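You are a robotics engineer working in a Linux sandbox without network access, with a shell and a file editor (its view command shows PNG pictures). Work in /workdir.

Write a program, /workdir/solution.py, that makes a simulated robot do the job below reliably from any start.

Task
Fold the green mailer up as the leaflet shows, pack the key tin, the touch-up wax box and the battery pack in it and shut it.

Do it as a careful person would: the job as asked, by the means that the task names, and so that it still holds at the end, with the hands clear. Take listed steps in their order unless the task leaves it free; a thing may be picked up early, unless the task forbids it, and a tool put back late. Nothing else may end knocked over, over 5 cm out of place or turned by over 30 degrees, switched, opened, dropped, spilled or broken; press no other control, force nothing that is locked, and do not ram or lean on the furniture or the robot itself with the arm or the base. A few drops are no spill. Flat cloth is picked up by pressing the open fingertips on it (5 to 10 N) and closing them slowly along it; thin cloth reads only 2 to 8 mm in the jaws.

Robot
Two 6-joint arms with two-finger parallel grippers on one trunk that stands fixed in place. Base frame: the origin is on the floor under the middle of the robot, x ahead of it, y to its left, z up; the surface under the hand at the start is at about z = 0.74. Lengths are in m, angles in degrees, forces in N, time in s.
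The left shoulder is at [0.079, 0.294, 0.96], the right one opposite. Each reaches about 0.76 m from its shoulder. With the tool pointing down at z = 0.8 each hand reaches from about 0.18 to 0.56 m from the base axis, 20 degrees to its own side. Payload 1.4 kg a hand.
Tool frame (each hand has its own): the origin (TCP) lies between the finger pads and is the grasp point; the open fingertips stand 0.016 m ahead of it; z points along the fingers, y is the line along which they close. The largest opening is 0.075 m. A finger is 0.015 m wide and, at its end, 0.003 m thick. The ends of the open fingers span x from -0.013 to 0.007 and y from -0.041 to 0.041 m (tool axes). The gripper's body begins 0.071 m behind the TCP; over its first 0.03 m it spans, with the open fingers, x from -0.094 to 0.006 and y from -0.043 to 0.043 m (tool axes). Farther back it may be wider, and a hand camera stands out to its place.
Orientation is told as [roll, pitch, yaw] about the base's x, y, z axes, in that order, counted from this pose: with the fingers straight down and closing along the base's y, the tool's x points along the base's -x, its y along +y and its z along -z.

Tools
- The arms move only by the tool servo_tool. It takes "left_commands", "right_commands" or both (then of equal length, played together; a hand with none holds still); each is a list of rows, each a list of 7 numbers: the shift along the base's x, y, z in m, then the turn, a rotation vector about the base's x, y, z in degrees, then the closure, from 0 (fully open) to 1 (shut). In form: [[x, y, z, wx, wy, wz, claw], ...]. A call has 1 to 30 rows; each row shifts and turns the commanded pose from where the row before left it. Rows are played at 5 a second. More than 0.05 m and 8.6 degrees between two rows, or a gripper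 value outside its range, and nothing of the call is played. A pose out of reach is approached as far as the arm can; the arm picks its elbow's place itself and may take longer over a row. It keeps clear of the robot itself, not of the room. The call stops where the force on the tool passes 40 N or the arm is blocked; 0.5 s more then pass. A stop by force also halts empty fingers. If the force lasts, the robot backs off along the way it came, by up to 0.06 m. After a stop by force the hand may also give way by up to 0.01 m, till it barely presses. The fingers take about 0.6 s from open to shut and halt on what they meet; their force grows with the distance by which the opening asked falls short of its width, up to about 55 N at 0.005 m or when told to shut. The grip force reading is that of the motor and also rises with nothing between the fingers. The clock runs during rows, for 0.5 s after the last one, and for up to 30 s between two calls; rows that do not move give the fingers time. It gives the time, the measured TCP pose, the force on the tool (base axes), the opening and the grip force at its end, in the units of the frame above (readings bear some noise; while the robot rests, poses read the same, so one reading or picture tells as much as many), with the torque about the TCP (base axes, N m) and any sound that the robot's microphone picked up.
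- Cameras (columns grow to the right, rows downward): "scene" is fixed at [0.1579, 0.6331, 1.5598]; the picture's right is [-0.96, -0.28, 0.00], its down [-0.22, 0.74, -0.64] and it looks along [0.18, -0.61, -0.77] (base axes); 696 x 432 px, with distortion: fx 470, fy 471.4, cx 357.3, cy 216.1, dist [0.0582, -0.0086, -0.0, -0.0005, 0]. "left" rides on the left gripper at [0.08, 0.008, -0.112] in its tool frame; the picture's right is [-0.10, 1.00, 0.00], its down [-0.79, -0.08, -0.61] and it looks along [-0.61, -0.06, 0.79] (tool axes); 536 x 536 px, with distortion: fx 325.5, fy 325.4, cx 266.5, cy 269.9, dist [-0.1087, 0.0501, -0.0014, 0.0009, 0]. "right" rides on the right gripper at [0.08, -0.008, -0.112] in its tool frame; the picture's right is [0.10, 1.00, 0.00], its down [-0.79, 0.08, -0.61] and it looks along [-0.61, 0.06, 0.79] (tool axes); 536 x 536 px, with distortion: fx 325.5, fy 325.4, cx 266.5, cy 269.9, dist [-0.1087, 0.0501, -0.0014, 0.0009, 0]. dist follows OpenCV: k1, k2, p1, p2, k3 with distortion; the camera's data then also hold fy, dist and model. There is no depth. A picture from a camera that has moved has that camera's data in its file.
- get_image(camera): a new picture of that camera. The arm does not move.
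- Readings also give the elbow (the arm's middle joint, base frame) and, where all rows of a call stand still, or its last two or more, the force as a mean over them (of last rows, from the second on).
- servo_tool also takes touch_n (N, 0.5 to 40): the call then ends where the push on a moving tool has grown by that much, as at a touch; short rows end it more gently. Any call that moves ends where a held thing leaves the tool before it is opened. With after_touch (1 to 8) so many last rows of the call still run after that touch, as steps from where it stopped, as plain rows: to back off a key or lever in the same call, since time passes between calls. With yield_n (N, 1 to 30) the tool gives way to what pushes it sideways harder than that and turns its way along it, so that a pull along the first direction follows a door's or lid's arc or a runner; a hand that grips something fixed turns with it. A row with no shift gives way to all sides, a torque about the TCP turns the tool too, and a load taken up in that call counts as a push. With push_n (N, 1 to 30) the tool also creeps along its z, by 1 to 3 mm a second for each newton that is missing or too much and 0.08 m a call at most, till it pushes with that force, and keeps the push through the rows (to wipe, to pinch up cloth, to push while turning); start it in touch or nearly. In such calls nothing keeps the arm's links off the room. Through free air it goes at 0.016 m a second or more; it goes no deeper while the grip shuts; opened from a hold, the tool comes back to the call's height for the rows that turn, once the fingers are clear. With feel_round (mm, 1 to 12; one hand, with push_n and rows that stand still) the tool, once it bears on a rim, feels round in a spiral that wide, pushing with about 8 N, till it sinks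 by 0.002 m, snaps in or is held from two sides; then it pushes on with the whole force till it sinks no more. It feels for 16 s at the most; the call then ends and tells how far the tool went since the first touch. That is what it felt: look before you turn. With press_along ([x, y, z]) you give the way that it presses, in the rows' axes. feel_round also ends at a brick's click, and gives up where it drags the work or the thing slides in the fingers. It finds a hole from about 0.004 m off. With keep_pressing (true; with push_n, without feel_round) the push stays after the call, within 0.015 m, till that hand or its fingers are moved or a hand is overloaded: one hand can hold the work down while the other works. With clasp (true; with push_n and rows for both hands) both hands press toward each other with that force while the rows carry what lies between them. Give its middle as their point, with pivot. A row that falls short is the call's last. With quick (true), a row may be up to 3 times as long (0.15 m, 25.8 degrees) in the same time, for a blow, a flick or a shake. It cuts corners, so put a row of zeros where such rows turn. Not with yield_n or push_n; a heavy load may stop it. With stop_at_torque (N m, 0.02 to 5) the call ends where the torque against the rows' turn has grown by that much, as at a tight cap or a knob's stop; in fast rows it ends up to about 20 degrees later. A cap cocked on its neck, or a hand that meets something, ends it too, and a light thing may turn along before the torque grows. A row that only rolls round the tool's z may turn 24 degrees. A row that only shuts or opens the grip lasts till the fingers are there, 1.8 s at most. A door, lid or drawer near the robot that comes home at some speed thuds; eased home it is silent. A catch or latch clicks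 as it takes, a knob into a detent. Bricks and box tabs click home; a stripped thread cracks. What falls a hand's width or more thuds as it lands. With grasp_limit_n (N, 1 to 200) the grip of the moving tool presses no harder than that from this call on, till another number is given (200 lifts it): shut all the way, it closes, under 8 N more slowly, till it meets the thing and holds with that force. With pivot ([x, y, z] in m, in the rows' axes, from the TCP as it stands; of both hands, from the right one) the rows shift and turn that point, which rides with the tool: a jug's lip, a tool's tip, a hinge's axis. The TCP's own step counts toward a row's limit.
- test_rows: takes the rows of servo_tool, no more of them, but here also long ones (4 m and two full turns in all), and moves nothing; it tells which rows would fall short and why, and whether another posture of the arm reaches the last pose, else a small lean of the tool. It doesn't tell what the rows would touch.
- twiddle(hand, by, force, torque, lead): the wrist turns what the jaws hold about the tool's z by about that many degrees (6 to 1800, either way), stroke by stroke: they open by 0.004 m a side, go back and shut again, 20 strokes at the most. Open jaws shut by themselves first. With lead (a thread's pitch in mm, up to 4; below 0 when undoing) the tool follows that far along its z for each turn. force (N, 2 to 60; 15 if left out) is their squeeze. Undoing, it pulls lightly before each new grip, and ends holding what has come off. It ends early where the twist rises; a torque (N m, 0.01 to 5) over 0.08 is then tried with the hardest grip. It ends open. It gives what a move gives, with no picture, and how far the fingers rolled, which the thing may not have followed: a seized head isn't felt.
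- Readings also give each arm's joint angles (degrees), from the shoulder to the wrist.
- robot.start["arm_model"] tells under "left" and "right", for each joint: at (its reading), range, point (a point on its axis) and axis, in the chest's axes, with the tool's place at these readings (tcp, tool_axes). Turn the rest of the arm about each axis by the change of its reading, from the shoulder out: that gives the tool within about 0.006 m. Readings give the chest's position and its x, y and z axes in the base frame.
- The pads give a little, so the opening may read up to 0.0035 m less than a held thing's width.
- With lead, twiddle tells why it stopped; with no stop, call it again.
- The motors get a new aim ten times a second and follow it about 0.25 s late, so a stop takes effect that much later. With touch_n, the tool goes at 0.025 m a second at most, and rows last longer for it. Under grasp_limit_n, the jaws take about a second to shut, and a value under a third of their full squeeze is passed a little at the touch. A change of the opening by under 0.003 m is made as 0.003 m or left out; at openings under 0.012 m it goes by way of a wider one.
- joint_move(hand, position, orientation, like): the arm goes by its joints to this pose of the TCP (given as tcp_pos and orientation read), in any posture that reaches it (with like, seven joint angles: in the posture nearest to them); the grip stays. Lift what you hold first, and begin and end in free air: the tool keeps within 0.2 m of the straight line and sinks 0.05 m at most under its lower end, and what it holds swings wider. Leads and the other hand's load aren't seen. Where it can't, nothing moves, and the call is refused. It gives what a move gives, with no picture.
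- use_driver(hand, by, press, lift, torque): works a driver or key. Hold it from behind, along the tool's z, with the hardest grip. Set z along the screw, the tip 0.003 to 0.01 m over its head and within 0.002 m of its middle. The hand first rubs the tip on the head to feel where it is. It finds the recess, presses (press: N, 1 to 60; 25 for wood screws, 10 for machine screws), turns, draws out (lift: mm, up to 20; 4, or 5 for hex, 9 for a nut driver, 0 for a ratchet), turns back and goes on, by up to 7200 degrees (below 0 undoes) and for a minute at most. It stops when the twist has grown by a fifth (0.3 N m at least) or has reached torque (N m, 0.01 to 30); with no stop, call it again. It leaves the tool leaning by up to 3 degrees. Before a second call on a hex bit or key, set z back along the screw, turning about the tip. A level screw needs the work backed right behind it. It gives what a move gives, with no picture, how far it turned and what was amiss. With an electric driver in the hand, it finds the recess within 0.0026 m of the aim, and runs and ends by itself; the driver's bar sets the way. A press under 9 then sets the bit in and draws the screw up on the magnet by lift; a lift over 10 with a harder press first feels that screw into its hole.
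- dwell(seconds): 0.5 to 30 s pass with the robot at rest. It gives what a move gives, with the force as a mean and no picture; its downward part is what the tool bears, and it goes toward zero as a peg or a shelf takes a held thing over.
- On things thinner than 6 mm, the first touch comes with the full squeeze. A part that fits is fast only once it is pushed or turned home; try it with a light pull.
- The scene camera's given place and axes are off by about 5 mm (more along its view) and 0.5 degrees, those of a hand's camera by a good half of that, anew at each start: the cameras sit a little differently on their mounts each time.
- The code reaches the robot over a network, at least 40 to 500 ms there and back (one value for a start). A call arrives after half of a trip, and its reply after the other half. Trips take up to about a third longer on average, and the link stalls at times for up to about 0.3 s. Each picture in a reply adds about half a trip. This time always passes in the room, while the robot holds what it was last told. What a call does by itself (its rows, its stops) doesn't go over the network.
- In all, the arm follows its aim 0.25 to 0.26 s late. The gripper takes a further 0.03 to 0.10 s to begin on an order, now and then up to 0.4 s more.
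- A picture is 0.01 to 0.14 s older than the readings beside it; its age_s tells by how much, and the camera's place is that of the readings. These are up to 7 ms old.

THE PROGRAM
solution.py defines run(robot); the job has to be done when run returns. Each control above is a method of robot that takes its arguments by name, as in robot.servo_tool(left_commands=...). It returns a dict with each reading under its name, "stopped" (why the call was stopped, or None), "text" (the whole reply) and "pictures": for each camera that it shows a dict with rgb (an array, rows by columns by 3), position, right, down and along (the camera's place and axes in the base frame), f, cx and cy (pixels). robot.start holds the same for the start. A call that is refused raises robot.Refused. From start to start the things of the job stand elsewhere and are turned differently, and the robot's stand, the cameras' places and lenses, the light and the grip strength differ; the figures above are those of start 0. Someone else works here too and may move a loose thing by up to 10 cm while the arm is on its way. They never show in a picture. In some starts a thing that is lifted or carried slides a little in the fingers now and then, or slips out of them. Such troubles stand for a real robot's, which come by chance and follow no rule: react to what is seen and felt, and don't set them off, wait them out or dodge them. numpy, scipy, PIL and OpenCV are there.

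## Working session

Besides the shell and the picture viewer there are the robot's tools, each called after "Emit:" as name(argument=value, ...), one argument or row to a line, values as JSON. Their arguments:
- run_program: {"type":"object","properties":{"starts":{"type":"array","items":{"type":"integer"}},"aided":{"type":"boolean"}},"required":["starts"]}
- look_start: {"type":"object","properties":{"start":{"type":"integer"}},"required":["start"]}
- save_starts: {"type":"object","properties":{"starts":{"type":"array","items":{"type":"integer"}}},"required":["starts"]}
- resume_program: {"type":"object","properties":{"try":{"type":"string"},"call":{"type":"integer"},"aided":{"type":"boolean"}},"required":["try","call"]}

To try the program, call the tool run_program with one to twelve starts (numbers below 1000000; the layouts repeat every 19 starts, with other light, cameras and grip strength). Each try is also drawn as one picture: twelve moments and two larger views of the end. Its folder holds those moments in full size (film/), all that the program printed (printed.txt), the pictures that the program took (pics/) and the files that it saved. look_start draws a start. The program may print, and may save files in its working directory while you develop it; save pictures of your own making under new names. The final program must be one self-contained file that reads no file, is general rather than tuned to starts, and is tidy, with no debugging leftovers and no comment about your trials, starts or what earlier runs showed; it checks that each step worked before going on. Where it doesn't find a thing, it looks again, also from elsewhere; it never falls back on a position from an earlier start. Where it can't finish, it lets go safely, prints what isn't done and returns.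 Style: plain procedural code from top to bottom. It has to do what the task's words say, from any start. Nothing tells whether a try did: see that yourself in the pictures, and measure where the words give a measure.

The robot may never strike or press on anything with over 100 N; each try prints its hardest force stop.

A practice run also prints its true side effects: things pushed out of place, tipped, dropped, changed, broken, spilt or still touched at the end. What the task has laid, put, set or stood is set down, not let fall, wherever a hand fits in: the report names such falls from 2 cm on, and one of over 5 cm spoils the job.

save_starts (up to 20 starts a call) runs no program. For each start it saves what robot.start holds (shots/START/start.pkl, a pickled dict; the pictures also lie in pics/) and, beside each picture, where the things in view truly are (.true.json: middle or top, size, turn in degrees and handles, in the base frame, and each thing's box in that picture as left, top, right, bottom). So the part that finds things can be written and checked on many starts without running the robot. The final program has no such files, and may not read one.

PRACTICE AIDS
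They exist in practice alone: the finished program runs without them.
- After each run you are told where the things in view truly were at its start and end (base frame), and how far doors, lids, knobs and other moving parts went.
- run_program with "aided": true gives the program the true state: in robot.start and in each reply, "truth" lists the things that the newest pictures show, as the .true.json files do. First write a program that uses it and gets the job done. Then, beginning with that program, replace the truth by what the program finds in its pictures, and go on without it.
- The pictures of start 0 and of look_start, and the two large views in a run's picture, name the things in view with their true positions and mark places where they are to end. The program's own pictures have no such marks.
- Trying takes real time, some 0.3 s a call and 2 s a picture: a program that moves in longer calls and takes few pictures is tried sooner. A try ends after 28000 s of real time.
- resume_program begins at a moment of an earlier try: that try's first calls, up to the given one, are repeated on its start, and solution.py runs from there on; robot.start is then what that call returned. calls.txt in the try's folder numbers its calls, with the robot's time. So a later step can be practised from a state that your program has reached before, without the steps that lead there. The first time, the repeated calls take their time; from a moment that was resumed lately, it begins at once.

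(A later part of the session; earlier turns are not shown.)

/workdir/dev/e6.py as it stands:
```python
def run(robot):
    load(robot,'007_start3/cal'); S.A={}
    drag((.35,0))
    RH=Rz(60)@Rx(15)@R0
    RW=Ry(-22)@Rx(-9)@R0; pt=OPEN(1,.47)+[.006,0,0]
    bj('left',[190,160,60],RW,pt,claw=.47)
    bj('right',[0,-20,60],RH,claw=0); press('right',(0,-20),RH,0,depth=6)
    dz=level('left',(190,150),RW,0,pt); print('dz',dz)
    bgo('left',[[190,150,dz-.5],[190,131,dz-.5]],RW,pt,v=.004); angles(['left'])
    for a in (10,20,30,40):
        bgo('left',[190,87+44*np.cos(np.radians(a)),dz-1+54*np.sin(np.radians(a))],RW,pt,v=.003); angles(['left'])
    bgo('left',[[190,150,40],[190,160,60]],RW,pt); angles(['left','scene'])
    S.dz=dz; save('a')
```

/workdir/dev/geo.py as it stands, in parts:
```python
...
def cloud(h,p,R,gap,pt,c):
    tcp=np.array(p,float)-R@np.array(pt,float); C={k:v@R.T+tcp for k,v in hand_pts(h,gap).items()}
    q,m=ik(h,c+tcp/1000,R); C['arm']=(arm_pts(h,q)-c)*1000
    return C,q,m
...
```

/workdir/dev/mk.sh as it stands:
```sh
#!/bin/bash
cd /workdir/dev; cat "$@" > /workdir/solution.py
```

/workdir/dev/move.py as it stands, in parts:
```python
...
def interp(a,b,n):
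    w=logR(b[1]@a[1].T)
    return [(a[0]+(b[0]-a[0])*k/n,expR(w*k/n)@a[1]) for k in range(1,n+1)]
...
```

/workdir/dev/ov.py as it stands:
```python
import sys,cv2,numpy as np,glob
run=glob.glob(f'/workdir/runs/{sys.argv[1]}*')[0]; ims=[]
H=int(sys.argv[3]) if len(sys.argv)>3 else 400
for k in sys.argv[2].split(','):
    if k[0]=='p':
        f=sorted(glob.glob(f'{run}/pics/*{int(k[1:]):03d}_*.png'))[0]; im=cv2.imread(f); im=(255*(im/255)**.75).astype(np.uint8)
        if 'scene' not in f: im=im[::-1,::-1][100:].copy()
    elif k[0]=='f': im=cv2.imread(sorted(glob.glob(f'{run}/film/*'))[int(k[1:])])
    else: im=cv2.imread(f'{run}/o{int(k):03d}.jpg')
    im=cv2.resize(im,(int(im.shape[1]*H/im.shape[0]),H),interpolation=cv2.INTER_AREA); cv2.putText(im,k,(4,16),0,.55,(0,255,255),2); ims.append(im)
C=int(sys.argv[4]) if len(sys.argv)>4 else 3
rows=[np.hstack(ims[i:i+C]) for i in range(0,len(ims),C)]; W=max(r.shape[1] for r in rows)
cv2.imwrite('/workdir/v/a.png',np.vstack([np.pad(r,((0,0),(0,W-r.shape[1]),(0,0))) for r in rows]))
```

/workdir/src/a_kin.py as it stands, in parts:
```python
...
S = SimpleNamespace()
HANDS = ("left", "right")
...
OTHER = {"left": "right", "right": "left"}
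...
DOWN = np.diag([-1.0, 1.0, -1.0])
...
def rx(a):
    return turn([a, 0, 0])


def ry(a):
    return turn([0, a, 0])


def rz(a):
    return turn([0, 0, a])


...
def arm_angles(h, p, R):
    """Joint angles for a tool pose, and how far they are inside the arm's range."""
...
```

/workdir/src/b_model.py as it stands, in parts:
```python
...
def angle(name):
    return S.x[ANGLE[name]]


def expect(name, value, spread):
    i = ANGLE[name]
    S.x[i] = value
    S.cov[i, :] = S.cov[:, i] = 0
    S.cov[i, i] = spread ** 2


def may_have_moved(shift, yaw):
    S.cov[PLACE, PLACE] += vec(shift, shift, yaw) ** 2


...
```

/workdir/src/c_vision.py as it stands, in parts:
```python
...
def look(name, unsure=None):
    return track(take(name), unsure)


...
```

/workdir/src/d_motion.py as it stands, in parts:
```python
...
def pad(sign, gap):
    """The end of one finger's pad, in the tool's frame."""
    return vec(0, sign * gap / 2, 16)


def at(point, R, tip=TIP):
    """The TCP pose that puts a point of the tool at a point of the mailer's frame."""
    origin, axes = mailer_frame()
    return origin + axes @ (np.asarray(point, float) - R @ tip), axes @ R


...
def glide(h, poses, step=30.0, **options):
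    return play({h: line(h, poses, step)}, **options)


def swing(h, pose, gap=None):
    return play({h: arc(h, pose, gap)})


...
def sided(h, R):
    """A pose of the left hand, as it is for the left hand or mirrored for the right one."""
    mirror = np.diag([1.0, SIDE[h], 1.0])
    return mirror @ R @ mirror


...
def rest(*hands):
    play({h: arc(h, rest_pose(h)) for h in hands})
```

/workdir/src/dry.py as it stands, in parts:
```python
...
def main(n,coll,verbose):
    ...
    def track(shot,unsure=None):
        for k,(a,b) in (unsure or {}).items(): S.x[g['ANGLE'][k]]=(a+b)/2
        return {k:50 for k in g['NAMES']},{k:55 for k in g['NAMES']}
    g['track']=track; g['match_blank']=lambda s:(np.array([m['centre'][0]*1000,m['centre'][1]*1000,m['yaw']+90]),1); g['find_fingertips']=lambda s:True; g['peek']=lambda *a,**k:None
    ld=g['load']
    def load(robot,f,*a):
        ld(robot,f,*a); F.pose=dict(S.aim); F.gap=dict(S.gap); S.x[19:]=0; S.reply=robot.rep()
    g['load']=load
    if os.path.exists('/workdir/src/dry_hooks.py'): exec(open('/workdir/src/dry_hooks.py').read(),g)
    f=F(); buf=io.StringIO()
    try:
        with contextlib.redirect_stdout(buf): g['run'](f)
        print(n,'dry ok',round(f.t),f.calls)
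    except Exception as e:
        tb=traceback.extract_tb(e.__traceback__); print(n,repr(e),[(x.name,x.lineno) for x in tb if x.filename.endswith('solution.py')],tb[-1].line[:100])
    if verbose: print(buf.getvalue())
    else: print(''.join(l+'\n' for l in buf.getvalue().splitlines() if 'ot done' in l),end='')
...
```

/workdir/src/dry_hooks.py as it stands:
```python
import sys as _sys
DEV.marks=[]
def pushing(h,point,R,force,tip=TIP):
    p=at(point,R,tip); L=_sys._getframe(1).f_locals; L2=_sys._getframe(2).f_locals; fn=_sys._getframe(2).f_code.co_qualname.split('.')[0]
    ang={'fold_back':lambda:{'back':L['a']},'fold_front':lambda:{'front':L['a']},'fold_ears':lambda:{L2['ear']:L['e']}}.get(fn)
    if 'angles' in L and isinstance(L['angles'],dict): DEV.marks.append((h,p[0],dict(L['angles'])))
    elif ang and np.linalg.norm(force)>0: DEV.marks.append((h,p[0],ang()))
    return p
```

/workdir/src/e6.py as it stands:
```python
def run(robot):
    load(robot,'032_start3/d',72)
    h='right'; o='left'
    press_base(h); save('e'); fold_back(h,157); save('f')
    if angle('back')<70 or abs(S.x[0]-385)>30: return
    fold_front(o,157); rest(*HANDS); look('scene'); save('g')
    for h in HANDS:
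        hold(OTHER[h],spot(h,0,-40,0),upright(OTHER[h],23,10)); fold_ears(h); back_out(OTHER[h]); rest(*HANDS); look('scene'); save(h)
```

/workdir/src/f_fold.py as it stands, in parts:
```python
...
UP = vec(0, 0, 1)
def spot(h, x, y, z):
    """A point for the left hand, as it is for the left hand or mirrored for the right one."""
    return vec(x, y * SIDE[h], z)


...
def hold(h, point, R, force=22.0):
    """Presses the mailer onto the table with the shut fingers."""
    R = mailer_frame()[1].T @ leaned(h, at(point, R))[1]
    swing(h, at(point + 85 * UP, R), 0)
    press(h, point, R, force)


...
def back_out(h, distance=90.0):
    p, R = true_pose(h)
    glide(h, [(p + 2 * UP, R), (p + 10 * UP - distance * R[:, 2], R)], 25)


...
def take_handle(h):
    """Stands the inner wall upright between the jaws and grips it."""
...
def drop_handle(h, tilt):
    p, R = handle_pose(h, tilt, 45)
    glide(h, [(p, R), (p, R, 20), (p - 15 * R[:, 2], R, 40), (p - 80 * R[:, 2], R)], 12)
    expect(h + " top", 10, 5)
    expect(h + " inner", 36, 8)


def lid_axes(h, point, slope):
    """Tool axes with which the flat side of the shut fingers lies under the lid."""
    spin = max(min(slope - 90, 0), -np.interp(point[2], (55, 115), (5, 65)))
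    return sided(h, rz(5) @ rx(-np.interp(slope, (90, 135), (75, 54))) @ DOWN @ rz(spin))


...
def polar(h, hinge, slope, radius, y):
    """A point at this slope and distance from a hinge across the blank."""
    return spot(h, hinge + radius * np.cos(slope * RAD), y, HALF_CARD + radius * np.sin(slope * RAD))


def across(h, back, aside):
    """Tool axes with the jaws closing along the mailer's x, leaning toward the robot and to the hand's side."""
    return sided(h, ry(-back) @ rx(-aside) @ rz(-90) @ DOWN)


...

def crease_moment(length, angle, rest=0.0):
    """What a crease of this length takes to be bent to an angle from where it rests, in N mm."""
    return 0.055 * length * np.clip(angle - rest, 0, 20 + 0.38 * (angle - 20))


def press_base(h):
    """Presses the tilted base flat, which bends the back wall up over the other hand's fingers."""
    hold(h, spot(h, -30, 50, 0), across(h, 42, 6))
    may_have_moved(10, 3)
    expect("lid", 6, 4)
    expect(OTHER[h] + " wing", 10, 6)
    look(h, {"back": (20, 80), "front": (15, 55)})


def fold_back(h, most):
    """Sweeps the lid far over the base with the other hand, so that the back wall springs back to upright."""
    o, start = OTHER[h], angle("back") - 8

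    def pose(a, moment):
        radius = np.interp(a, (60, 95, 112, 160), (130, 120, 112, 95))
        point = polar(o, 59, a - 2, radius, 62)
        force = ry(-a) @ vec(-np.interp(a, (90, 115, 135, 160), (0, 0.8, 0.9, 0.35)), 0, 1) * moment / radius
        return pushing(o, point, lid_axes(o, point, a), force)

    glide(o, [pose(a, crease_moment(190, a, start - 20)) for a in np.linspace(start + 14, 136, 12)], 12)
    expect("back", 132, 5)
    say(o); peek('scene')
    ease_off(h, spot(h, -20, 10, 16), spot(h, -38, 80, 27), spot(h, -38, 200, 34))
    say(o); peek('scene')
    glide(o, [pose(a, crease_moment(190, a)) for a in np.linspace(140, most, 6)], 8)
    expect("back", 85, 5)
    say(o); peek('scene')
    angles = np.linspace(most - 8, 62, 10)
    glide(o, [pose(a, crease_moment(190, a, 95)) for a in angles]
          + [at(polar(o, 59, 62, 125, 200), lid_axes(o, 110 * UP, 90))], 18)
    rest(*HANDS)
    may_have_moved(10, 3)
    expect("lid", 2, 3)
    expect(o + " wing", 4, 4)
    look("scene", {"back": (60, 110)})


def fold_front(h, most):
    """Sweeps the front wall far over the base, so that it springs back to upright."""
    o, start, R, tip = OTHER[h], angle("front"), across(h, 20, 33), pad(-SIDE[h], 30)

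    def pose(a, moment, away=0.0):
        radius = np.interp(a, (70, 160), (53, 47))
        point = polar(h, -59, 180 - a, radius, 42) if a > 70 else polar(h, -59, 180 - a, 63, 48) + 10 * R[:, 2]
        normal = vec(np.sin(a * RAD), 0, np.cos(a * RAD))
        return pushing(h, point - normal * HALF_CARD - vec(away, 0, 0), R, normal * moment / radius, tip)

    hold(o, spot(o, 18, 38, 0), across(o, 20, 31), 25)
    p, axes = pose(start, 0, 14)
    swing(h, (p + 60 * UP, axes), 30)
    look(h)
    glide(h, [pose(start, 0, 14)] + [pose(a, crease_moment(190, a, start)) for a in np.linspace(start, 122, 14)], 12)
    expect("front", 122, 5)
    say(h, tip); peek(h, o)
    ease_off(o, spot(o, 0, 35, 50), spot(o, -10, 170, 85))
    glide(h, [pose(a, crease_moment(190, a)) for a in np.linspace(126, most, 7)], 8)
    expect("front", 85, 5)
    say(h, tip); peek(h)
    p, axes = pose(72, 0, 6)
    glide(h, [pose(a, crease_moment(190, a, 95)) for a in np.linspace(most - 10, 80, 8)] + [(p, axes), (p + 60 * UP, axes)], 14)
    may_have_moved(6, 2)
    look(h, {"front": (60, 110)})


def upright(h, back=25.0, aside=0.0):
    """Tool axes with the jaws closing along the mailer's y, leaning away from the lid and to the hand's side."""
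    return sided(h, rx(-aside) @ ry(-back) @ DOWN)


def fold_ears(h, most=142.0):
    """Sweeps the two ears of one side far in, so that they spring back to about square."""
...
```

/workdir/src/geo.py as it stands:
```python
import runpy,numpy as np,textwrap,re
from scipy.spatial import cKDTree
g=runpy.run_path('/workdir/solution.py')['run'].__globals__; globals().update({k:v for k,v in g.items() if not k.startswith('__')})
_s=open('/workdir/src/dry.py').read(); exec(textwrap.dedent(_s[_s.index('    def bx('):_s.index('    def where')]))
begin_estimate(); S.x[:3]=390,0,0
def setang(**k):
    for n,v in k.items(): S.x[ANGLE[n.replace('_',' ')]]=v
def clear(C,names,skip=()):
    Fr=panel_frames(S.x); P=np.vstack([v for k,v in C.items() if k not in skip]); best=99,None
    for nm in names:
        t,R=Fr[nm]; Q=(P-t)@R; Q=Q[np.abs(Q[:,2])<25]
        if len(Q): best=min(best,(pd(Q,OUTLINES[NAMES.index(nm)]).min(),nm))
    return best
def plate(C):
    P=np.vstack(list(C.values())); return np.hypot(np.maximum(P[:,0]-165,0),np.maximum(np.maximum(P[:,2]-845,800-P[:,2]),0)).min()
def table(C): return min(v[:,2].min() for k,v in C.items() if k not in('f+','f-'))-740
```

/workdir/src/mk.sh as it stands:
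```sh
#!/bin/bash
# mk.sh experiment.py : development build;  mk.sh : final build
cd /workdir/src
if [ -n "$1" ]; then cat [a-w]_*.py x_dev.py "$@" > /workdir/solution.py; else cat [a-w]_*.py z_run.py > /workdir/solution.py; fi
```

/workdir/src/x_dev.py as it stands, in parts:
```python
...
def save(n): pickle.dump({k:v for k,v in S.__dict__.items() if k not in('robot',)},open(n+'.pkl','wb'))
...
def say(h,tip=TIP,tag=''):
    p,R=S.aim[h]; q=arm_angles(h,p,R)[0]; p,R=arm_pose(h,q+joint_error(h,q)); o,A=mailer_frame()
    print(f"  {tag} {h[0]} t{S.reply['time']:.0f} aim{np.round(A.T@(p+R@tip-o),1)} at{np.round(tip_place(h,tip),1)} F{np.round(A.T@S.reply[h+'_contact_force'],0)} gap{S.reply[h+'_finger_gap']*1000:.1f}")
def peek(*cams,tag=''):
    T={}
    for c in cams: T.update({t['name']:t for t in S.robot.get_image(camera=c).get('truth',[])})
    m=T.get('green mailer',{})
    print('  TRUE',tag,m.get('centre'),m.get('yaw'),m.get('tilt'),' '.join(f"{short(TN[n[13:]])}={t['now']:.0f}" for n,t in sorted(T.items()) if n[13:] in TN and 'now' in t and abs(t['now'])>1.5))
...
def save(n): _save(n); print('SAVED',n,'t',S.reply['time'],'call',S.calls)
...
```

Emit:
resume_program(
  try="032_start3",
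  call=72,
  aided=true,
)

```text
start 3: the program ran to its end; ended at 149 s after 13 calls; force stops 0; side effects: none; picture: runs/034_start3/film.png
truly, at the start (base frame, m): green mailer middle [0.325, -0.006, 0.741], turned -79.0 degrees; key tin middle [0.537, 0.262, 0.748], turned -125.0 degrees; green mailer inside top [0.329, -0.005, 0.743], turned -79.0 degrees; touch-up wax box middle [0.478, -0.2, 0.748], turned 99.0 degrees; battery pack middle [0.559, -0.153, 0.749], turned -157.0 degrees; green mailer left back ear middle [0.39, 0.13, 0.741], turned to 0.0 degrees (shut 90.0, open 0.0); green mailer left wall top middle [0.294, 0.156, 0.741], turned to 0.0 degrees (shut 90.0, open 0.0); green mailer left inner wall middle [0.287, 0.19, 0.741], turned to 0.0 degrees (shut 90.0, open 0.0); green mailer left outer wall middle [0.3, 0.122, 0.741], turned to -0.0 degrees (shut 90.0, open 0.0); green mailer left lid wing middle [0.481, 0.136, 0.741], turned to 0.0 degrees (shut 90.0, open 0.0); green mailer left front ear middle [0.215, 0.096, 0.741], turned to -0.0 degrees (shut 90.0, open 0.0); green mailer back wall middle [0.414, 0.011, 0.741], turned to -0.0 degrees (shut 90.0, open 0.0); green mailer lid middle [0.501, 0.028, 0.741], turned to -0.0 degrees (shut 90.0, open 0.0); green mailer front wall middle [0.236, -0.023, 0.741], turned to 0.0 degrees (shut 90.0, open 0.0); green mailer tuck flap middle [0.585, 0.044, 0.741], turned to -0.0 degrees (shut 90.0, open 0.0); green mailer right back ear middle [0.435, -0.108, 0.741], turned to 0.0 degrees (shut 90.0, open 0.0)
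truly, at the end (base frame, m): green mailer middle [0.296, -0.016, 0.741], turned -55.0 degrees; key tin middle [0.537, 0.262, 0.748], turned -125.0 degrees; green mailer inside top [0.3, -0.014, 0.743], turned -55.0 degrees; touch-up wax box middle [0.478, -0.2, 0.748], turned 99.0 degrees; battery pack middle [0.559, -0.153, 0.749], turned -157.0 degrees; green mailer left lid wing middle [0.326, 0.139, 0.85], turned to 2.1 degrees (shut 90.0, open 0.0); green mailer right front ear middle [0.297, -0.163, 0.76], turned to 1.0 degrees (shut 90.0, open 0.0); green mailer right inner wall middle [0.407, -0.175, 0.759], turned to 31.4 degrees (shut 90.0, open 0.0); green mailer right wall top middle [0.39, -0.151, 0.742], turned to 1.9 degrees (shut 90.0, open 0.0); green mailer left back ear middle [0.287, 0.125, 0.769], turned to 0.1 degrees (shut 90.0, open 0.0); green mailer right outer wall middle [0.37, -0.123, 0.742], turned to 0.0 degrees (shut 90.0, open 0.0); green mailer tuck flap middle [0.42, 0.07, 0.926], turned to -1.3 degrees (shut 90.0, open 0.0); green mailer left inner wall middle [0.183, 0.148, 0.742], turned to -0.0 degrees (shut 90.0, open 0.0); green mailer left wall top middle [0.203, 0.12, 0.742], turned to -0.0 degrees (shut 90.0, open 0.0); green mailer lid middle [0.389, 0.048, 0.849], turned to 0.1 degrees (shut 90.0, open 0.0); green mailer right back ear middle [0.425, -0.074, 0.769], turned to -0.0 degrees (shut 90.0, open 0.0)
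truly, parts that move: green mailer left back ear turns from 90 (shut) to 0 (open) degrees: 0 at the start, 0 to 0.2 on the way, 0.1 at the end; green mailer left wall top turns from 90 (shut) to 0 (open) degrees: 0 at the start, 0 to 0 on the way, -0 at the end; green mailer left inner wall turns from 90 (shut) to 0 (open) degrees: 0 at the start, 0 to 0 on the way, -0 at the end; green mailer left outer wall turns from 90 (shut) to 0 (open) degrees: -0 at the start, -0 to 0.4 on the way, 0.1 at the end; green mailer left lid wing turns from 90 (shut) to 0 (open) degrees: 0 at the start, 0 to 14.6 on the way, 2.1 at the end; green mailer left front ear turns from 90 (shut) to 0 (open) degrees: -0 at the start, -0 to 0.1 on the way, 0.1 at the end; green mailer back wall turns from 90 (shut) to 0 (open) degrees: -0 at the start, -0 to 130.8 on the way, 63.6 at the end; green mailer lid turns from 90 (shut) to 0 (open) degrees: -0 at the start, -8.3 to 6.9 on the way, 0.1 at the end
   r t121 aim[-64.3 -64.1 -27.6] at[-25.7 -49.6   9.7] F[ 3.  2. 16.] gap0.0
 #1 r t121 15/182 d[4.4 1.2 0.2] box[384.  -0.   3.] T[386 14 3] tilt11 front=1/36 back=1/35 Lwin=10/14 Rout=0/6 Rtop=10/2 Rinn=36/32
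SAVED e t 121.4 call 75
   l t132 aim[-15.7  71.   59.7] at[-2.8 66.9 69.1] F[4. 0. 5.] gap0.0
  TRUE  [0.374, 0.015, 0.741] -82.0 0 back=131 front=36 Lwin=2 lid=-8 Rinn=32 flap=-6
   l t136 aim[-15.7  71.   59.7] at[-14.   70.7  62.6] F[0. 1. 3.] gap0.0
  TRUE  [0.303, -0.012, 0.741] -59.0 0 back=72 Lwin=2 Rinn=31 Rtop=2
   l t138 aim[-29.9  70.9  26.8] at[-31.5  71.6  27.9] F[0. 1. 2.] gap0.0
  TRUE  [0.299, -0.014, 0.741] -57.0 0 back=69 Lwin=2 Rinn=31 Rtop=2
 #2 s t148 59/280 d[-88.6  32.7  -3.3] box[295.  32.  -1.] T[296 -16 35] back=76 Rtop=10/2 Rinn=36/31
SAVED f t 148.0 call 85
```

```bash
cd /workdir/src; python3 - <<'E'
s=open('f_fold.py').read()
a=s.index('def crease_moment('); b=s.index('def fold_front(h, most):')
s=s[:a]+'''def crease_moment(length, angle, rest=0.0):
    """What a crease of this length takes to be bent to an angle from where it rests, in N mm."""
    return 1.3 * length * np.clip((angle - rest) / (12 + 0.38 * angle), 0, 1)


def press_base(h):
    """Presses the tilted base flat, which bends the back wall up over the other hand's fingers."""
    hold(h, spot(h, -16, 45, 0), across(h, 24, 20))
    may_have_moved(10, 3)
    expect("lid", 6, 4)
    expect(OTHER[h] + " wing", 10, 6)
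    look(h, {"back": (20, 80), "front": (15, 55)})


def sweep_lid(h, first, most, last):
    """Pushes the lid over the base from behind, and lets it come back."""
    def pose(a, rest):
        radius = np.interp(a, (60, 110, 160), (135, 130, 135))
        point = polar(h, 59, a + 2, radius, 60)
        return pushing(h, point, lid_axes(h, point, a), ry(-a) @ UP * crease_moment(190, a, rest) / radius)

    glide(h, [pose(a, first - 10) for a in np.arange(most, first, -6)[::-1]], 12)
    say(h); peek('scene')
    glide(h, [pose(a, 0.62 * (most - 20)) for a in np.arange(last, most, 8)[::-1]], 20)


def press_handle(h):
    R = sided(h, rx(-25) @ DOWN)
    glide(h, [pushing(h, spot(h, 22, 166.5, 3) - 16 * R[:, 2], R, -UP * force) for force in (0, 8, 16, 24)], 12)


def fold_back(h, most):
    """Sweeps the lid far over the base with the other hand, so that the back wall springs back to upright."""
    o = OTHER[h]
    sweep_lid(o, angle("back"), 102, 42)
    expect("back", 51, 6)
    expect("lid", 2, 3)
    back_out(h, 80)
    may_have_moved(3, 1)
    look(h)
    take_handle(h)
    press_handle(h)
    say(h); peek(h)
    sweep_lid(o, 51, most, 66)
    expect("back", 85, 5)
    glide(o, [at(polar(o, 59, 62, 135, 200), lid_axes(o, 110 * UP, 90))], 18)
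    drop_handle(h, 0)
    rest(*HANDS)
    may_have_moved(10, 3)
    expect("lid", 2, 3)
    expect(o + " wing", 4, 4)
    look("scene", {"back": (60, 110)})


'''+s[b:]
open('f_fold.py','w').write(s)
s=open('dry_hooks.py').read().replace("'fold_back':lambda","'sweep_lid':lambda").replace("fn=_sys._getframe(2).f_code.co_qualname","fn=_sys._getframe(1).f_code.co_qualname")
open('dry_hooks.py','w').write(s)
E
./mk.sh e6.py; python3 dry.py 3 -c
```

```text
3 dry ok 132 45
   fold_back>sweep_lid[glide(h, [pose(a, first - 10) for ] l.body/Lwin:4
   fold_back>sweep_lid[glide(h, [pose(a, 0.62 * (most - 2] l.body/Lwin:2
   >fold_front[glide(h, [pose(start, 0, 14)] + [p] l.f+~r.f-:32
   fold_front>ease_off[glide(h, [(p, R)] + [(p + mailer_f] l.f+~r.f-:32
   >run[hold(OTHER[h],spot(h,0,-40,0),upri] r.body/flap:3 l.body/flap:3
```

Emit:
resume_program(
  try="032_start3",
  call=72,
  aided=true,
)

```text
start 3: the program ran to its end; ended at 272 s after 67 calls; force stops 0; side effects: none; picture: runs/035_start3/film.png
truly, at the start (base frame, m): green mailer middle [0.325, -0.006, 0.741], turned -79.0 degrees; key tin middle [0.537, 0.262, 0.748], turned -125.0 degrees; green mailer inside top [0.329, -0.005, 0.743], turned -79.0 degrees; touch-up wax box middle [0.478, -0.2, 0.748], turned 99.0 degrees; battery pack middle [0.559, -0.153, 0.749], turned -157.0 degrees; green mailer left back ear middle [0.39, 0.13, 0.741], turned to 0.0 degrees (shut 90.0, open 0.0); green mailer left wall top middle [0.294, 0.156, 0.741], turned to 0.0 degrees (shut 90.0, open 0.0); green mailer left inner wall middle [0.287, 0.19, 0.741], turned to 0.0 degrees (shut 90.0, open 0.0); green mailer left outer wall middle [0.3, 0.122, 0.741], turned to -0.0 degrees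 (shut 90.0, open 0.0); green mailer left lid wing middle [0.481, 0.136, 0.741], turned to 0.0 degrees (shut 90.0, open 0.0); green mailer left front ear middle [0.215, 0.096, 0.741], turned to -0.0 degrees (shut 90.0, open 0.0); green mailer back wall middle [0.414, 0.011, 0.741], turned to -0.0 degrees (shut 90.0, open 0.0); green mailer lid middle [0.501, 0.028, 0.741], turned to -0.0 degrees (shut 90.0, open 0.0); green mailer front wall middle [0.236, -0.023, 0.741], turned to 0.0 degrees (shut 90.0, open 0.0); green mailer tuck flap middle [0.585, 0.044, 0.741], turned to -0.0 degrees (shut 90.0, open 0.0); green mailer right back ear middle [0.435, -0.108, 0.741], turned to 0.0 degrees (shut 90.0, open 0.0)
truly, at the end (base frame, m): green mailer middle [0.427, -0.007, 0.741], turned -107.0 degrees; key tin middle [0.537, 0.262, 0.748], turned -125.0 degrees; green mailer inside top [0.43, -0.009, 0.743], turned -107.0 degrees; touch-up wax box middle [0.478, -0.2, 0.748], turned 99.0 degrees; battery pack middle [0.559, -0.153, 0.749], turned -157.0 degrees; green mailer right inner wall middle [0.37, -0.192, 0.76], turned to 33.2 degrees (shut 90.0, open 0.0); green mailer right wall top middle [0.379, -0.165, 0.742], turned to 1.7 degrees (shut 90.0, open 0.0); green mailer right lid wing middle [0.496, -0.144, 0.852], turned to 0.0 degrees (shut 90.0, open 0.0); green mailer right outer wall middle [0.389, -0.132, 0.742], turned to 0.4 degrees (shut 90.0, open 0.0); green mailer left front ear middle [0.384, 0.132, 0.761], turned to -1.3 degrees (shut 90.0, open 0.0); green mailer right front ear middle [0.314, -0.1, 0.762], turned to 1.1 degrees (shut 90.0, open 0.0); green mailer right back ear middle [0.446, -0.118, 0.78], turned to 78.1 degrees (shut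 90.0, open 0.0); green mailer left inner wall middle [0.485, 0.183, 0.742], turned to 0.1 degrees (shut 90.0, open 0.0); green mailer left wall top middle [0.475, 0.15, 0.742], turned to 0.1 degrees (shut 90.0, open 0.0); green mailer left outer wall middle [0.464, 0.117, 0.742], turned to 0.2 degrees (shut 90.0, open 0.0); green mailer tuck flap middle [0.552, -0.046, 0.933], turned to -1.1 degrees (shut 90.0, open 0.0)
truly, parts that move: green mailer left back ear turns from 90 (shut) to 0 (open) degrees: 0 at the start, -6.4 to 0.2 on the way, -1 at the end; green mailer left wall top turns from 90 (shut) to 0 (open) degrees: 0 at the start, 0 to 0.1 on the way, 0.1 at the end; green mailer left inner wall turns from 90 (shut) to 0 (open) degrees: 0 at the start, 0 to 0.1 on the way, 0.1 at the end; green mailer left outer wall turns from 90 (shut) to 0 (open) degrees: -0 at the start, -0 to 0.3 on the way, 0.2 at the end; green mailer left lid wing turns from 90 (shut) to 0 (open) degrees: 0 at the start, 0 to 11.9 on the way, 1.8 at the end; green mailer left front ear turns from 90 (shut) to 0 (open) degrees: -0 at the start, -1.3 to 0.1 on the way, -1.3 at the end; green mailer back wall turns from 90 (shut) to 0 (open) degrees: -0 at the start, -0 to 103.6 on the way, 61.2 at the end; green mailer lid turns from 90 (shut) to 0 (open) degrees: -0 at the start, -0 to 33.8 on the way, 12 at the end
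in=2 Rinn=65
   l t158 aim[-69.2  62.   46.6] at[-64.   58.1  52.8] F[2. 1. 5.] gap0.0
  TRUE  [0.364, 0.008, 0.742] -83.0 0 front=34 Lwin=2 lid=34 Rbe=-7 Rinn=64
 #3 s t170 124/183 d[-5.  -0.7  0.9] box[363.   0.   6.] T[363 8 7] back=82 Rtop=10/2
SAVED f t 170.4 call 95
   r t178 aim[-32.8 -71.6 -28.8] at[  6.6 -46.2  -2.9] F[-4. -2. 28.] gap0.0
 #4 l t181 59/103 d[-0.6 -0.2  0.2] box[364.   0.   6.] T[363 8 7] back=82/75 lid=2/14 Rtop=10/2
   l t186 aim[-24.3  44.2  46.2] at[-47.8  38.8  40.2] F[-12.   3.   9.] gap30.7
  TRUE  [0.364, 0.008, 0.741] -83.0 0 back=75 front=103 lid=14 Rtop=2
   l t193 aim[-16.5  48.9  16.9] at[-16.8  49.   15.7] F[-2.  1.  2.] gap30.1
  TRUE  [0.418, 0.003, 0.741] -101.0 0 back=70 front=55 Rinn=33 Rtop=2
 #5 l t196 75/246 d[-64.4 -33.5   1.7] box[422.   4.  -9.] T[418 2 -11] front=85/55 back=83/70 lid=1/13 Rtop=2 Rinn=19/33
 #6 s t200 67/157 d[-6.2 -5.1 -2.1] box[416.  -1. -11.] T[418 2 -11] Rinn=19/33
SAVED g t 200.2 call 109
   r t207 aim[-26.3 -69.8 -16.7] at[ -7.2 -47.2  -1.3] F[-3. -2. 28.] gap0.0
   l t215 aim[-38.2  61.2  33.9] at[-39.2  60.4  31.4] F[ 3.  1. -3.] gap0.0
  TRUE  [0.427, -0.008, 0.741] -107.0 0 back=69 front=42 lid=13 Rinn=33 Rtop=2
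 #7 l t219 36/194 d[-30.4  -9.5   1.6] box[435.  -3. -17.] T[427 -8 -17] front=79/42 back=83/69 lid=1/13 Lfe=75/-1 Rinn=20/33
   l t226 aim[35.7 60.9 38.5] at[33.7 59.4 38.3] F[-4.  1.  2.] gap0.0
  TRUE  [0.427, -0.007, 0.741] -107.0 0 back=69 front=42 Lwin=2
 #8 l t230 129/326 d[-19.3  20.3  -0. ] box[445. -26. -19.] T[427 -7 -17] front=79/42 back=83/69 Lbe=86/-1
 #9 s t236 60/168 d[-33.8   6.7   0.8] box[411. -19. -18.] T[427 -7 -17] Lfe=85/-1 Rinn=20/33
SAVED left t 236.4 call 124
   l t243 aim[-35.5  56.2 -18.7] at[-6.4 41.3 -1.8] F[-3.  1. 26.] gap0.0
   r t251 aim[-36.1 -60.9  35.1] at[-35.7 -62.6  36.4] F[-0. -4.  0.] gap0.0
  TRUE  [0.427, -0.008, 0.741] -107.0 0 back=69 front=42 Rinn=33 Rtop=2
 #10 r t255 91/225 d[-30.9  -9.4   1.6] box[447. -21. -18.] T[427 -8 -17] front=79/42 back=83/69 lid=0/13 Lfe=86/-1 Lbe=86/-1 Rfe=87/1 Rinn=20/33
   r t263 aim[ 35.5 -59.6  39.1] at[ 35.3 -61.3  39.6] F[-3. -4.  3.] gap0.0
  TRUE  [0.427, -0.008, 0.741] -107.0 0 back=61 front=42 lid=12 Rbe=150 Rtop=2
 #11 r t267 45/205 d[13.6  9.5 -3.6] box[426. -27. -17.] T[427 -8 -17] front=77/42 back=83/61 Lfe=82/-1 Lbe=86/-1 Rbe=88/78 Rinn=20/33
 #12 s t272 49/186 d[-16.9  -1.6  -0.8] box[409. -28. -18.] T[427 -7 -17] Lfe=82/-1 Rfe=80/1 Rbe=88/78 Rinn=20/33
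SAVED right t 271.9 call 139
```

```bash
cd /workdir; head -14 runs/035*/printed.txt; cat runs/035*/calls.txt | sed -n 72,112p | cut -c1-70 | tr '\n' ';'; ls runs/035*/pics | grep png | tr '\n' ' '; ls runs/035*/film
```

```text
   r t121 aim[-56.5 -72.4 -22.1] at[-17.8 -46.9   3. ] F[-1. -0. 18.] gap0.0
 #1 r t121 20/108 d[17.9  3.6  3.4] box[373.  -2.   4.] T[372 11 5] front=37/34 back=-15/49 Rtop=10/2 Rinn=36/32
SAVED e t 121.4 call 75
   l t134 aim[ 23.2  59.9 127.9] at[ 33.   59.9 127.9] F[ 7.  1. -3.] gap0.0
  TRUE  [0.372, 0.011, 0.741] -84.0 0 back=104 front=34 Lwin=5 lid=3 Rinn=32 Rtop=2 flap=-5
 #2 r t138 98/158 d[-1.3 -5.8 -4. ] box[368.   1.   5.] T[369 10 7] front=35 Lwin=2 Rtop=10/2 Rinn=36/32
   r t148 aim[  22.4 -193.8   -4.7] at[  20.3 -176.9   12.6] F[ 1. -2. 22.] gap2.2
  TRUE  [0.364, 0.008, 0.742] -84.0 0 back=52 Lwin=2 Rinn=65
   l t158 aim[-69.2  62.   46.6] at[-64.   58.1  52.8] F[2. 1. 5.] gap0.0
  TRUE  [0.364, 0.008, 0.742] -83.0 0 front=34 Lwin=2 lid=34 Rbe=-7 Rinn=64
 #3 s t170 124/183 d[-5.  -0.7  0.9] box[363.   0.   6.] T[363 8 7] back=82 Rtop=10/2
SAVED f t 170.4 call 95
   r t178 aim[-32.8 -71.6 -28.8] at[  6.6 -46.2  -2.9] F[-4. -2. 28.] gap0.0
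 #4 l t181 59/103 d[-0.6 -0.2  0.2] box[364.   0.   6.] T[363 8 7] back=82/75 lid=2/14 Rtop=10/2
72 116.8 s get_image;73 118.2 s servo_tool;74 121.4 s servo_tool;75 121.6 s get_image;76 128.9 s servo_tool;77 133.7 s servo_tool;78 134.0 s get_image;79 136.4 s servo_tool;80 138.5 s servo_tool;81 138.7 s get_image;82 142.2 s servo_tool;83 143.6 s servo_tool;84 145.5 s servo_tool;85 146.7 s servo_tool;86 148.2 s servo_tool;87 148.5 s get_image;88 155.3 s servo_tool;89 157.6 s servo_tool;90 157.9 s get_image;91 161.5 s servo_tool;92 163.8 s servo_tool;93 167.4 s servo_tool;94 170.4 s servo_tool;95 170.6 s get_image;96 174.1 s servo_tool;97 177.7 s servo_tool;98 180.6 s servo_tool;99 180.8 s get_image;100 186.0 s servo_tool;101 186.2 s get_image;102 186.6 s get_image;103 190.4 s servo_tool;104 192.6 s servo_tool;105 192.8 s get_image;106 196.4 s servo_tool;107 196.6 s get_image;108 200.2 s servo_tool;109 200.5 s get_image;110 203.6 s servo_tool;111 206.6 s servo_tool;112 209.7 s servo_tool;095_scene.png 098_right.png 102_scene.png 105_right.png 112_right.png 116_scene.png 122_scene.png 127_left.png 129_left.png 130_right.png 134_left.png 136_left.png 138_scene.png 144_left.png 146_left.png 149_left.png 152_left.png 155_scene.png 161_right.png 163_right.png 166_right.png 169_right.png 172_scene.png 00_117s.png
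01_129s.png
02_134s.png
03_155s.png
04_167s.png
05_171s.png
06_190s.png
07_200s.png
08_227s.png
09_251s.png
10_267s.png
11_272s.png
```

```bash
cd /workdir/src; cat > t7.py <<'E'
from geo import *
h='right'; o='left'; out=[]
def sweeper(Y,back,aside):
    R,tip=across(o,back,aside),pad(-1,30); L=[]
    for a in (60,90,120,140,160):
        p=at(polar(o,-59,180-a,np.interp(a,(70,160),(53,47)),Y),R,tip); L.append(np.vstack(list(cloud(o,*p,30).values())))
    return cKDTree(np.vstack(L))
T=sweeper(45,20,33)
setang(back=86,right_inner=33,front=0)
for X,Y in((15,40),(20,40),(25,40),(20,55),(25,55),(30,55)):
  for yaw in range(-105,31,15):
    for back in range(5,41,5):
      for aside in range(0,41,10):
        R=sided(h,ry(-back)@rx(-aside)@rz(yaw)@DOWN); p=at(spot(h,X,Y,6),R); q,sp=arm_angles(h,*p)
        if sp<10: continue
        C=cloud(h,*p,0)
        if table(C)<14 or plate(C)<22: continue
        cb=clear(C,['back','lid','flap','right wing','right back ear','right inner'])
        if cb[0]<2: continue
        P=np.vstack(list(C.values())); Q=P-[390-59,0,741.4]; r=np.hypot(Q[:,0],Q[:,2]); a=np.degrees(np.arctan2(Q[:,2],-Q[:,0]))%360
        k=(np.abs(Q[:,1])<150)&(a<162); cf=r[k].min()-63
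        dd=T.query(P,distance_upper_bound=60)[0].min()
        out.append((round(min(cf,cb[0],dd-22),1),X,Y,yaw,back,aside,'front',round(cf),cb[1],round(cb[0]),'arm',round(min(dd,60))))
for x in sorted(out,key=lambda o:-o[0])[:14]: print(*x)
E
time python3 t7.py
```

```text
4.6 20 55 -105 10 30 front 5 flap 5 arm 33
3.8 30 55 0 35 10 front 7 right wing 4 arm 45
3.6 25 55 -90 10 30 front 9 flap 4 arm 34
3.5 25 55 -90 15 30 front 4 flap 6 arm 33
3.3 20 55 -105 5 30 front 8 flap 3 arm 35
3.0 30 55 -105 15 30 front 3 right wing 11 arm 33
2.8 30 55 -75 20 30 front 3 flap 7 arm 29
2.5 25 40 0 35 10 front 2 right wing 9 arm 31
2.5 25 55 0 35 10 front 2 right wing 9 arm 45
2.1 30 55 15 35 0 front 2 lid 3 arm 30
2.0 30 55 0 40 10 front 2 right wing 14 arm 44
1.9 25 40 -75 15 40 front 2 flap 3 arm 31
1.9 20 55 -105 5 40 front 2 right wing 4 arm 53
1.7 20 40 0 30 10 front 2 right wing 3 arm 31
real	0m5.441s
user	0m5.578s
sys	0m0.048s
```

```bash
cd /workdir/src; python3 - <<'E'
s=open('f_fold.py').read()
s=s.replace("return 1.3 * length * np.clip((angle - rest) / (12 + 0.38 * angle), 0, 1)","return 0.055 * length * np.clip(angle - rest, 0, 20 + 0.38 * (angle - 20))")
s=s.replace("""radius = np.interp(a, (60, 110, 160), (135, 130, 135))
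        point = polar(h, 59, a + 2, radius, 60)""","""radius = np.interp(a, (60, 110, 150), (135, 125, 88))
        point = polar(h, 59, a + 3, radius, 60)""")
s=s.replace("""    expect("back", 85, 5)
    glide(o, [at(polar(o, 59, 62, 135, 200), lid_axes(o, 110 * UP, 90))], 18)
    drop_handle(h, 0)
    rest(*HANDS)
    may_have_moved(10, 3)
    expect("lid", 2, 3)
    expect(o + " wing", 4, 4)
    look("scene", {"back": (60, 110)})
""","""    may_have_moved(3, 1)
    expect("lid", 4, 6)
    expect(o + " wing", 3, 4)
    look(h, {"back": (60, 110)})
    glide(o, [at(polar(o, 59, 62, 135, 200), lid_axes(o, 110 * UP, 90))], 18)
    drop_handle(h, 0)
    rest(*HANDS)
    may_have_moved(4, 2)
    look("scene")
""")
s=s.replace("""    may_have_moved(10, 3)
    expect("lid", 6, 4)
    expect(OTHER[h] + " wing", 10, 6)
    look(h, {"back": (20, 80), "front": (15, 55)})
""","""    may_have_moved(10, 3)
    expect("back", 52, 6)
    expect("front", 36, 4)
    expect("lid", 6, 4)
    expect(OTHER[h] + " wing", 10, 6)
""")
s=s.replace('expect(h + " top", 10, 5)\n    expect(h + " inner", 36, 8)','expect(h + " top", 2, 2)\n    expect(h + " inner", 33, 5)')
a=s.index('    hold(o, spot(o, 18, 38, 0), across(o, 20, 31), 25)'); b=s.index('def upright(')
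s=s[:a]+'''    hold(o, spot(o, 20, 55, 0), across(o, 10, 30), 25)
    p, axes = pose(start, 0, 14)
    swing(h, (p + 60 * UP, axes), 30)
    look(h)
    glide(h, [pose(start, 0, 14)] + [pose(a, crease_moment(190, a, start)) for a in np.linspace(start, most, 21)], 12)
    expect("front", 85, 5)
    say(h, tip); peek(h, o)
    p, axes = pose(72, 0, 6)
    glide(h, [pose(a, crease_moment(190, a, 90)) for a in np.linspace(most - 10, 80, 8)] + [(p, axes), (p + 60 * UP, axes)], 14)
    may_have_moved(6, 2)
    look(h, {"front": (40, 110)})
    back_out(o)


'''+s[b:]
s=s.replace("point = polar(h, -59, 180 - a, radius, 42) if a > 70","point = polar(h, -59, 180 - a, radius, 45) if a > 70")
open('f_fold.py','w').write(s)
E
cat > e6.py <<'E'
def run(robot):
    load(robot,'035_start3/e',75); expect('back',50,5); expect('front',35,3); expect('right top',2,2); expect('right inner',33,4)
    h='right'; o='left'
    fold_back(h,157); save('f')
    if angle('back')<70 or abs(S.x[0]-365)>30: return
    fold_front(o,157); rest(*HANDS); look('scene'); save('g')
    if angle('front')<70 or abs(S.x[0]-365)>30: return
    for h in HANDS:
        hold(OTHER[h],spot(h,0,-40,0),upright(OTHER[h],23,10)); fold_ears(h); back_out(OTHER[h]); rest(*HANDS); look('scene'); save(h)
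E
./mk.sh e6.py; python3 dry.py 3 -c
```

```text
3 dry ok 124 42
   fold_back>sweep_lid[glide(h, [pose(a, first - 10) for ] l.body/Lwin:4
   fold_back>sweep_lid[glide(h, [pose(a, 0.62 * (most - 2] l.body/Lwin:3
   >fold_front[hold(o, spot(o, 20, 55, 0), across] r.body/flap:3 r.wrist/flap:0
   fold_front>back_out[glide(h, [(p + 2 * UP, R), (p + 10] r.wrist/flap:0
   >run[hold(OTHER[h],spot(h,0,-40,0),upri] r.body/flap:-1 l.body/flap:-1
```

Emit:
resume_program(
  try="035_start3",
  call=75,
  aided=true,
)

```text
start 3: the program ran to its end; ended at 266 s after 62 calls; force stops 0; side effects: none; picture: runs/036_start3/film.png
truly, at the start (base frame, m): green mailer middle [0.325, -0.006, 0.741], turned -79.0 degrees; key tin middle [0.537, 0.262, 0.748], turned -125.0 degrees; green mailer inside top [0.329, -0.005, 0.743], turned -79.0 degrees; touch-up wax box middle [0.478, -0.2, 0.748], turned 99.0 degrees; battery pack middle [0.559, -0.153, 0.749], turned -157.0 degrees; green mailer left back ear middle [0.39, 0.13, 0.741], turned to 0.0 degrees (shut 90.0, open 0.0); green mailer left wall top middle [0.294, 0.156, 0.741], turned to 0.0 degrees (shut 90.0, open 0.0); green mailer left inner wall middle [0.287, 0.19, 0.741], turned to 0.0 degrees (shut 90.0, open 0.0); green mailer left outer wall middle [0.3, 0.122, 0.741], turned to -0.0 degrees (shut 90.0, open 0.0); green mailer left lid wing middle [0.481, 0.136, 0.741], turned to 0.0 degrees (shut 90.0, open 0.0); green mailer left front ear middle [0.215, 0.096, 0.741], turned to -0.0 degrees (shut 90.0, open 0.0); green mailer back wall middle [0.414, 0.011, 0.741], turned to -0.0 degrees (shut 90.0, open 0.0); green mailer lid middle [0.501, 0.028, 0.741], turned to -0.0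 degrees (shut 90.0, open 0.0); green mailer front wall middle [0.236, -0.023, 0.741], turned to 0.0 degrees (shut 90.0, open 0.0); green mailer tuck flap middle [0.585, 0.044, 0.741], turned to -0.0 degrees (shut 90.0, open 0.0); green mailer right back ear middle [0.435, -0.108, 0.741], turned to 0.0 degrees (shut 90.0, open 0.0)
truly, at the end (base frame, m): green mailer middle [0.366, 0.025, 0.741], turned -80.0 degrees; key tin middle [0.537, 0.262, 0.748], turned -125.0 degrees; green mailer inside top [0.37, 0.026, 0.743], turned -80.0 degrees; touch-up wax box middle [0.478, -0.2, 0.748], turned 99.0 degrees; green mailer left inner wall middle [0.332, 0.221, 0.742], turned to 0.1 degrees (shut 90.0, open 0.0); green mailer left wall top middle [0.338, 0.187, 0.742], turned to 0.1 degrees (shut 90.0, open 0.0); green mailer right inner wall middle [0.399, -0.166, 0.759], turned to 31.7 degrees (shut 90.0, open 0.0); green mailer left lid wing middle [0.444, 0.151, 0.847], turned to 1.9 degrees (shut 90.0, open 0.0); green mailer left outer wall middle [0.344, 0.153, 0.742], turned to 0.1 degrees (shut 90.0, open 0.0); green mailer left front ear middle [0.27, 0.128, 0.769], turned to -30.9 degrees (shut 90.0, open 0.0); green mailer left back ear middle [0.423, 0.158, 0.764], turned to -0.8 degrees (shut 90.0, open 0.0); green mailer right front ear middle [0.311, -0.104, 0.769], turned to -30.9 degrees (shut 90.0, open 0.0); green mailer right wall top middle [0.394, -0.137, 0.742], turned to 1.4 degrees (shut 90.0, open 0.0); green mailer right outer wall middle [0.388, -0.103, 0.742], turned to 0.0 degrees (shut 90.0, open 0.0); green mailer right lid wing middle [0.482, -0.067, 0.847], turned to 0.0 degrees (shut 90.0, open 0.0); green mailer right back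 ear middle [0.465, -0.081, 0.764], turned to -0.8 degrees (shut 90.0, open 0.0)
truly, parts that move: green mailer left back ear turns from 90 (shut) to 0 (open) degrees: 0 at the start, -11.2 to 0.2 on the way, -0.8 at the end; green mailer left wall top turns from 90 (shut) to 0 (open) degrees: 0 at the start, 0 to 0.1 on the way, 0.1 at the end; green mailer left inner wall turns from 90 (shut) to 0 (open) degrees: 0 at the start, 0 to 0.1 on the way, 0.1 at the end; green mailer left outer wall turns from 90 (shut) to 0 (open) degrees: -0 at the start, -0 to 0.4 on the way, 0.1 at the end; green mailer left lid wing turns from 90 (shut) to 0 (open) degrees: 0 at the start, 0 to 10.5 on the way, 1.9 at the end; green mailer left front ear turns from 90 (shut) to 0 (open) degrees: -0 at the start, -65.3 to 0.1 on the way, -30.9 at the end; green mailer back wall turns from 90 (shut) to 0 (open) degrees: -0 at the start, -0 to 142.2 on the way, 48.8 at the end; green mailer lid turns from 90 (shut) to 0 (open) degrees: -0 at the start, -0.5 to 75.8 on the way, 42.8 at the end
=43 Rbe=-11 Rinn=61
 #2 r t160 28/86 d[3.6 1.4 1. ] box[366.   1.   6.] T[363 15 8] back=86/78 lid=14/20 Rtop=20/-1 Rinn=45/61
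 #3 s t169 112/180 d[-2.5  6.1  1.6] box[364.   7.   8.] T[364 15 8] 
SAVED f t 169.0 call 95
 !! 175.5 None {'the right forearm leant on something, up to 7 N': ''}
   r t176 aim[-18.3 -82.1 -20.1] at[ 20.2 -57.9   1.4] F[-1. -1. 23.] gap0.0
 !! 178.4 None {'the right forearm leant on something, up to 4 N': ''}
 #4 l t178 56/94 d[-2.2 -0.9  0.9] box[365.   8.   9.] T[365 24 10] back=86/32 lid=14/76 flap=-0/4
   l t185 aim[-17.5  66.8   8.7] at[-8.1 39.8 26.5] F[-7.  4. 22.] gap29.8
  TRUE  [0.366, 0.025, 0.741] -80.0 0 back=32 front=157 Lfe=-65 lid=75 Rfe=-65 Rinn=32
 #5 l t190 52/144 d[-6.6  0.6 -0.4] box[371.   8.   8.] T[366 25 10] front=105/82 back=86/32 lid=14/75 flap=-0/4 Lfe=-0/-31 Rfe=0/-31
 #6 s t195 96/210 d[-3.2  8.7  1.2] box[367.  17.  10.] T[366 25 10] Lfe=-0/-31 Rfe=0/-31
SAVED g t 195.3 call 107
   r t201 aim[-32.3 -62.6 -15.8] at[ -5.9 -42.4   2.7] F[-3. -2. 26.] gap0.0
   l t209 aim[-28.9  57.8  34.2] at[-29.8  56.7  34.8] F[-0.  1.  2.] gap0.0
  TRUE  [0.366, 0.025, 0.741] -80.0 0 back=49 front=82 Lfe=-31 lid=43 Rfe=-31
 #7 l t213 44/188 d[ 0.3 -2.6  2.1] box[367.  18.   9.] T[366 25 10] front=104/82 back=86/49 Lfe=75/-31 Rfe=0/-31
   l t220 aim[42.7 53.2 46.7] at[41.8 53.5 47.9] F[-2.  3.  1.] gap0.0
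  TRUE  [0.366, 0.025, 0.741] -80.0 0 back=49 front=82 Lfe=-31 Lwin=2 lid=43 Rfe=-31
 #8 l t224 45/156 d[0.1 2.6 0.4] box[368.  15.   9.] T[366 25 10] front=104/82 back=86/49 Lfe=75/-31 Lbe=87/-1 Rfe=0/-31
 #9 s t230 78/224 d[0.5 1.3 0.2] box[369.  17.   9.] T[366 25 10] Lfe=75/-31 Lbe=88/-1 Rfe=0/-31
SAVED left t 229.5 call 122
   l t236 aim[-25.6  68.8 -13.4] at[-6.2 44.9  1.2] F[-2.  1. 25.] gap0.0
   r t244 aim[-32.2 -58.   32.7] at[-33.8 -59.9  31.4] F[ 4.  1. -2.] gap0.0
  TRUE  [0.366, 0.025, 0.741] -80.0 0 back=49 front=82 Lfe=-31 lid=43 Rfe=-31 Rinn=32
 #10 r t248 26/160 d[ 2.1  0.3 -2.7] box[366.  15.   9.] T[366 25 10] front=104/82 back=86/49 lid=14/43 Lfe=75/-31 Lbe=88/-1 Rfe=75/-31
   r t255 aim[ 43.5 -55.2  46.3] at[ 40.2 -55.1  47. ] F[-4. -2.  3.] gap0.0
  TRUE  [0.366, 0.025, 0.741] -80.0 0 back=49 front=82 Lfe=-31 lid=43 Rfe=-31
 #11 r t259 29/178 d[-1.  -0.2 -1. ] box[365.  15.   9.] T[366 25 10] front=104/82 back=86/49 Lfe=75/-31 Lbe=88/-1 Rfe=75/-31 Rbe=86/-1
 #12 s t265 74/210 d[2.1 1.3 0.6] box[367.  16.   9.] T[366 25 10] Lfe=75/-31 Lbe=89/-1 Rfe=75/-31 Rbe=88/-1
SAVED right t 265.3 call 137
```

```bash
cd /workdir; head -9 runs/036*/printed.txt | cut -c1-150; ls runs/036*/film | tr '\n' ' '; python3 dev/ov.py 036 f3,f4,f5,2,4,5 330 3
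```

```text
   l t126 aim[ 16.8  59.7 122.8] at[ 29.2  59.5 125.5] F[9. 0. 0.] gap0.0
  TRUE  [0.371, 0.011, 0.741] -84.0 0 back=106 front=34 Lwin=4 Rinn=32 Rtop=2 flap=-7
 #1 r t132 101/156 d[-2.2 -6.9 -4.1] box[368.   2.   6.] T[369 10 7] back=53 Lwin=2
   r t146 aim[  22.4 -193.7   -4.9] at[  20.3 -173.8   14. ] F[-1. -2. 24.] gap3.1
  TRUE  [0.364, 0.015, 0.742] -82.0 0 back=53 Lwin=3 Rinn=62
   l t156 aim[-35.7  69.   17.4] at[-36.6  59.   36.5] F[-0.  3. 11.] gap0.0
  TRUE  [0.363, 0.015, 0.741] -82.0 0 back=142 front=22 Lbe=-11 Lwin=2 lid=43 Rbe=-11 Rinn=61
 #2 r t160 28/86 d[3.6 1.4 1. ] box[366.   1.   6.] T[363 15 8] back=86/78 lid=14/20 Rtop=20/-1 Rinn=45/61
 #3 s t169 112/180 d[-2.5  6.1  1.6] box[364.   7.   8.] T[364 15 8] 
00_117s.png 01_126s.png 02_136s.png 03_154s.png 04_166s.png 05_169s.png 06_189s.png 07_195s.png 08_220s.png 09_244s.png 10_259s.png 11_266s.png 
```

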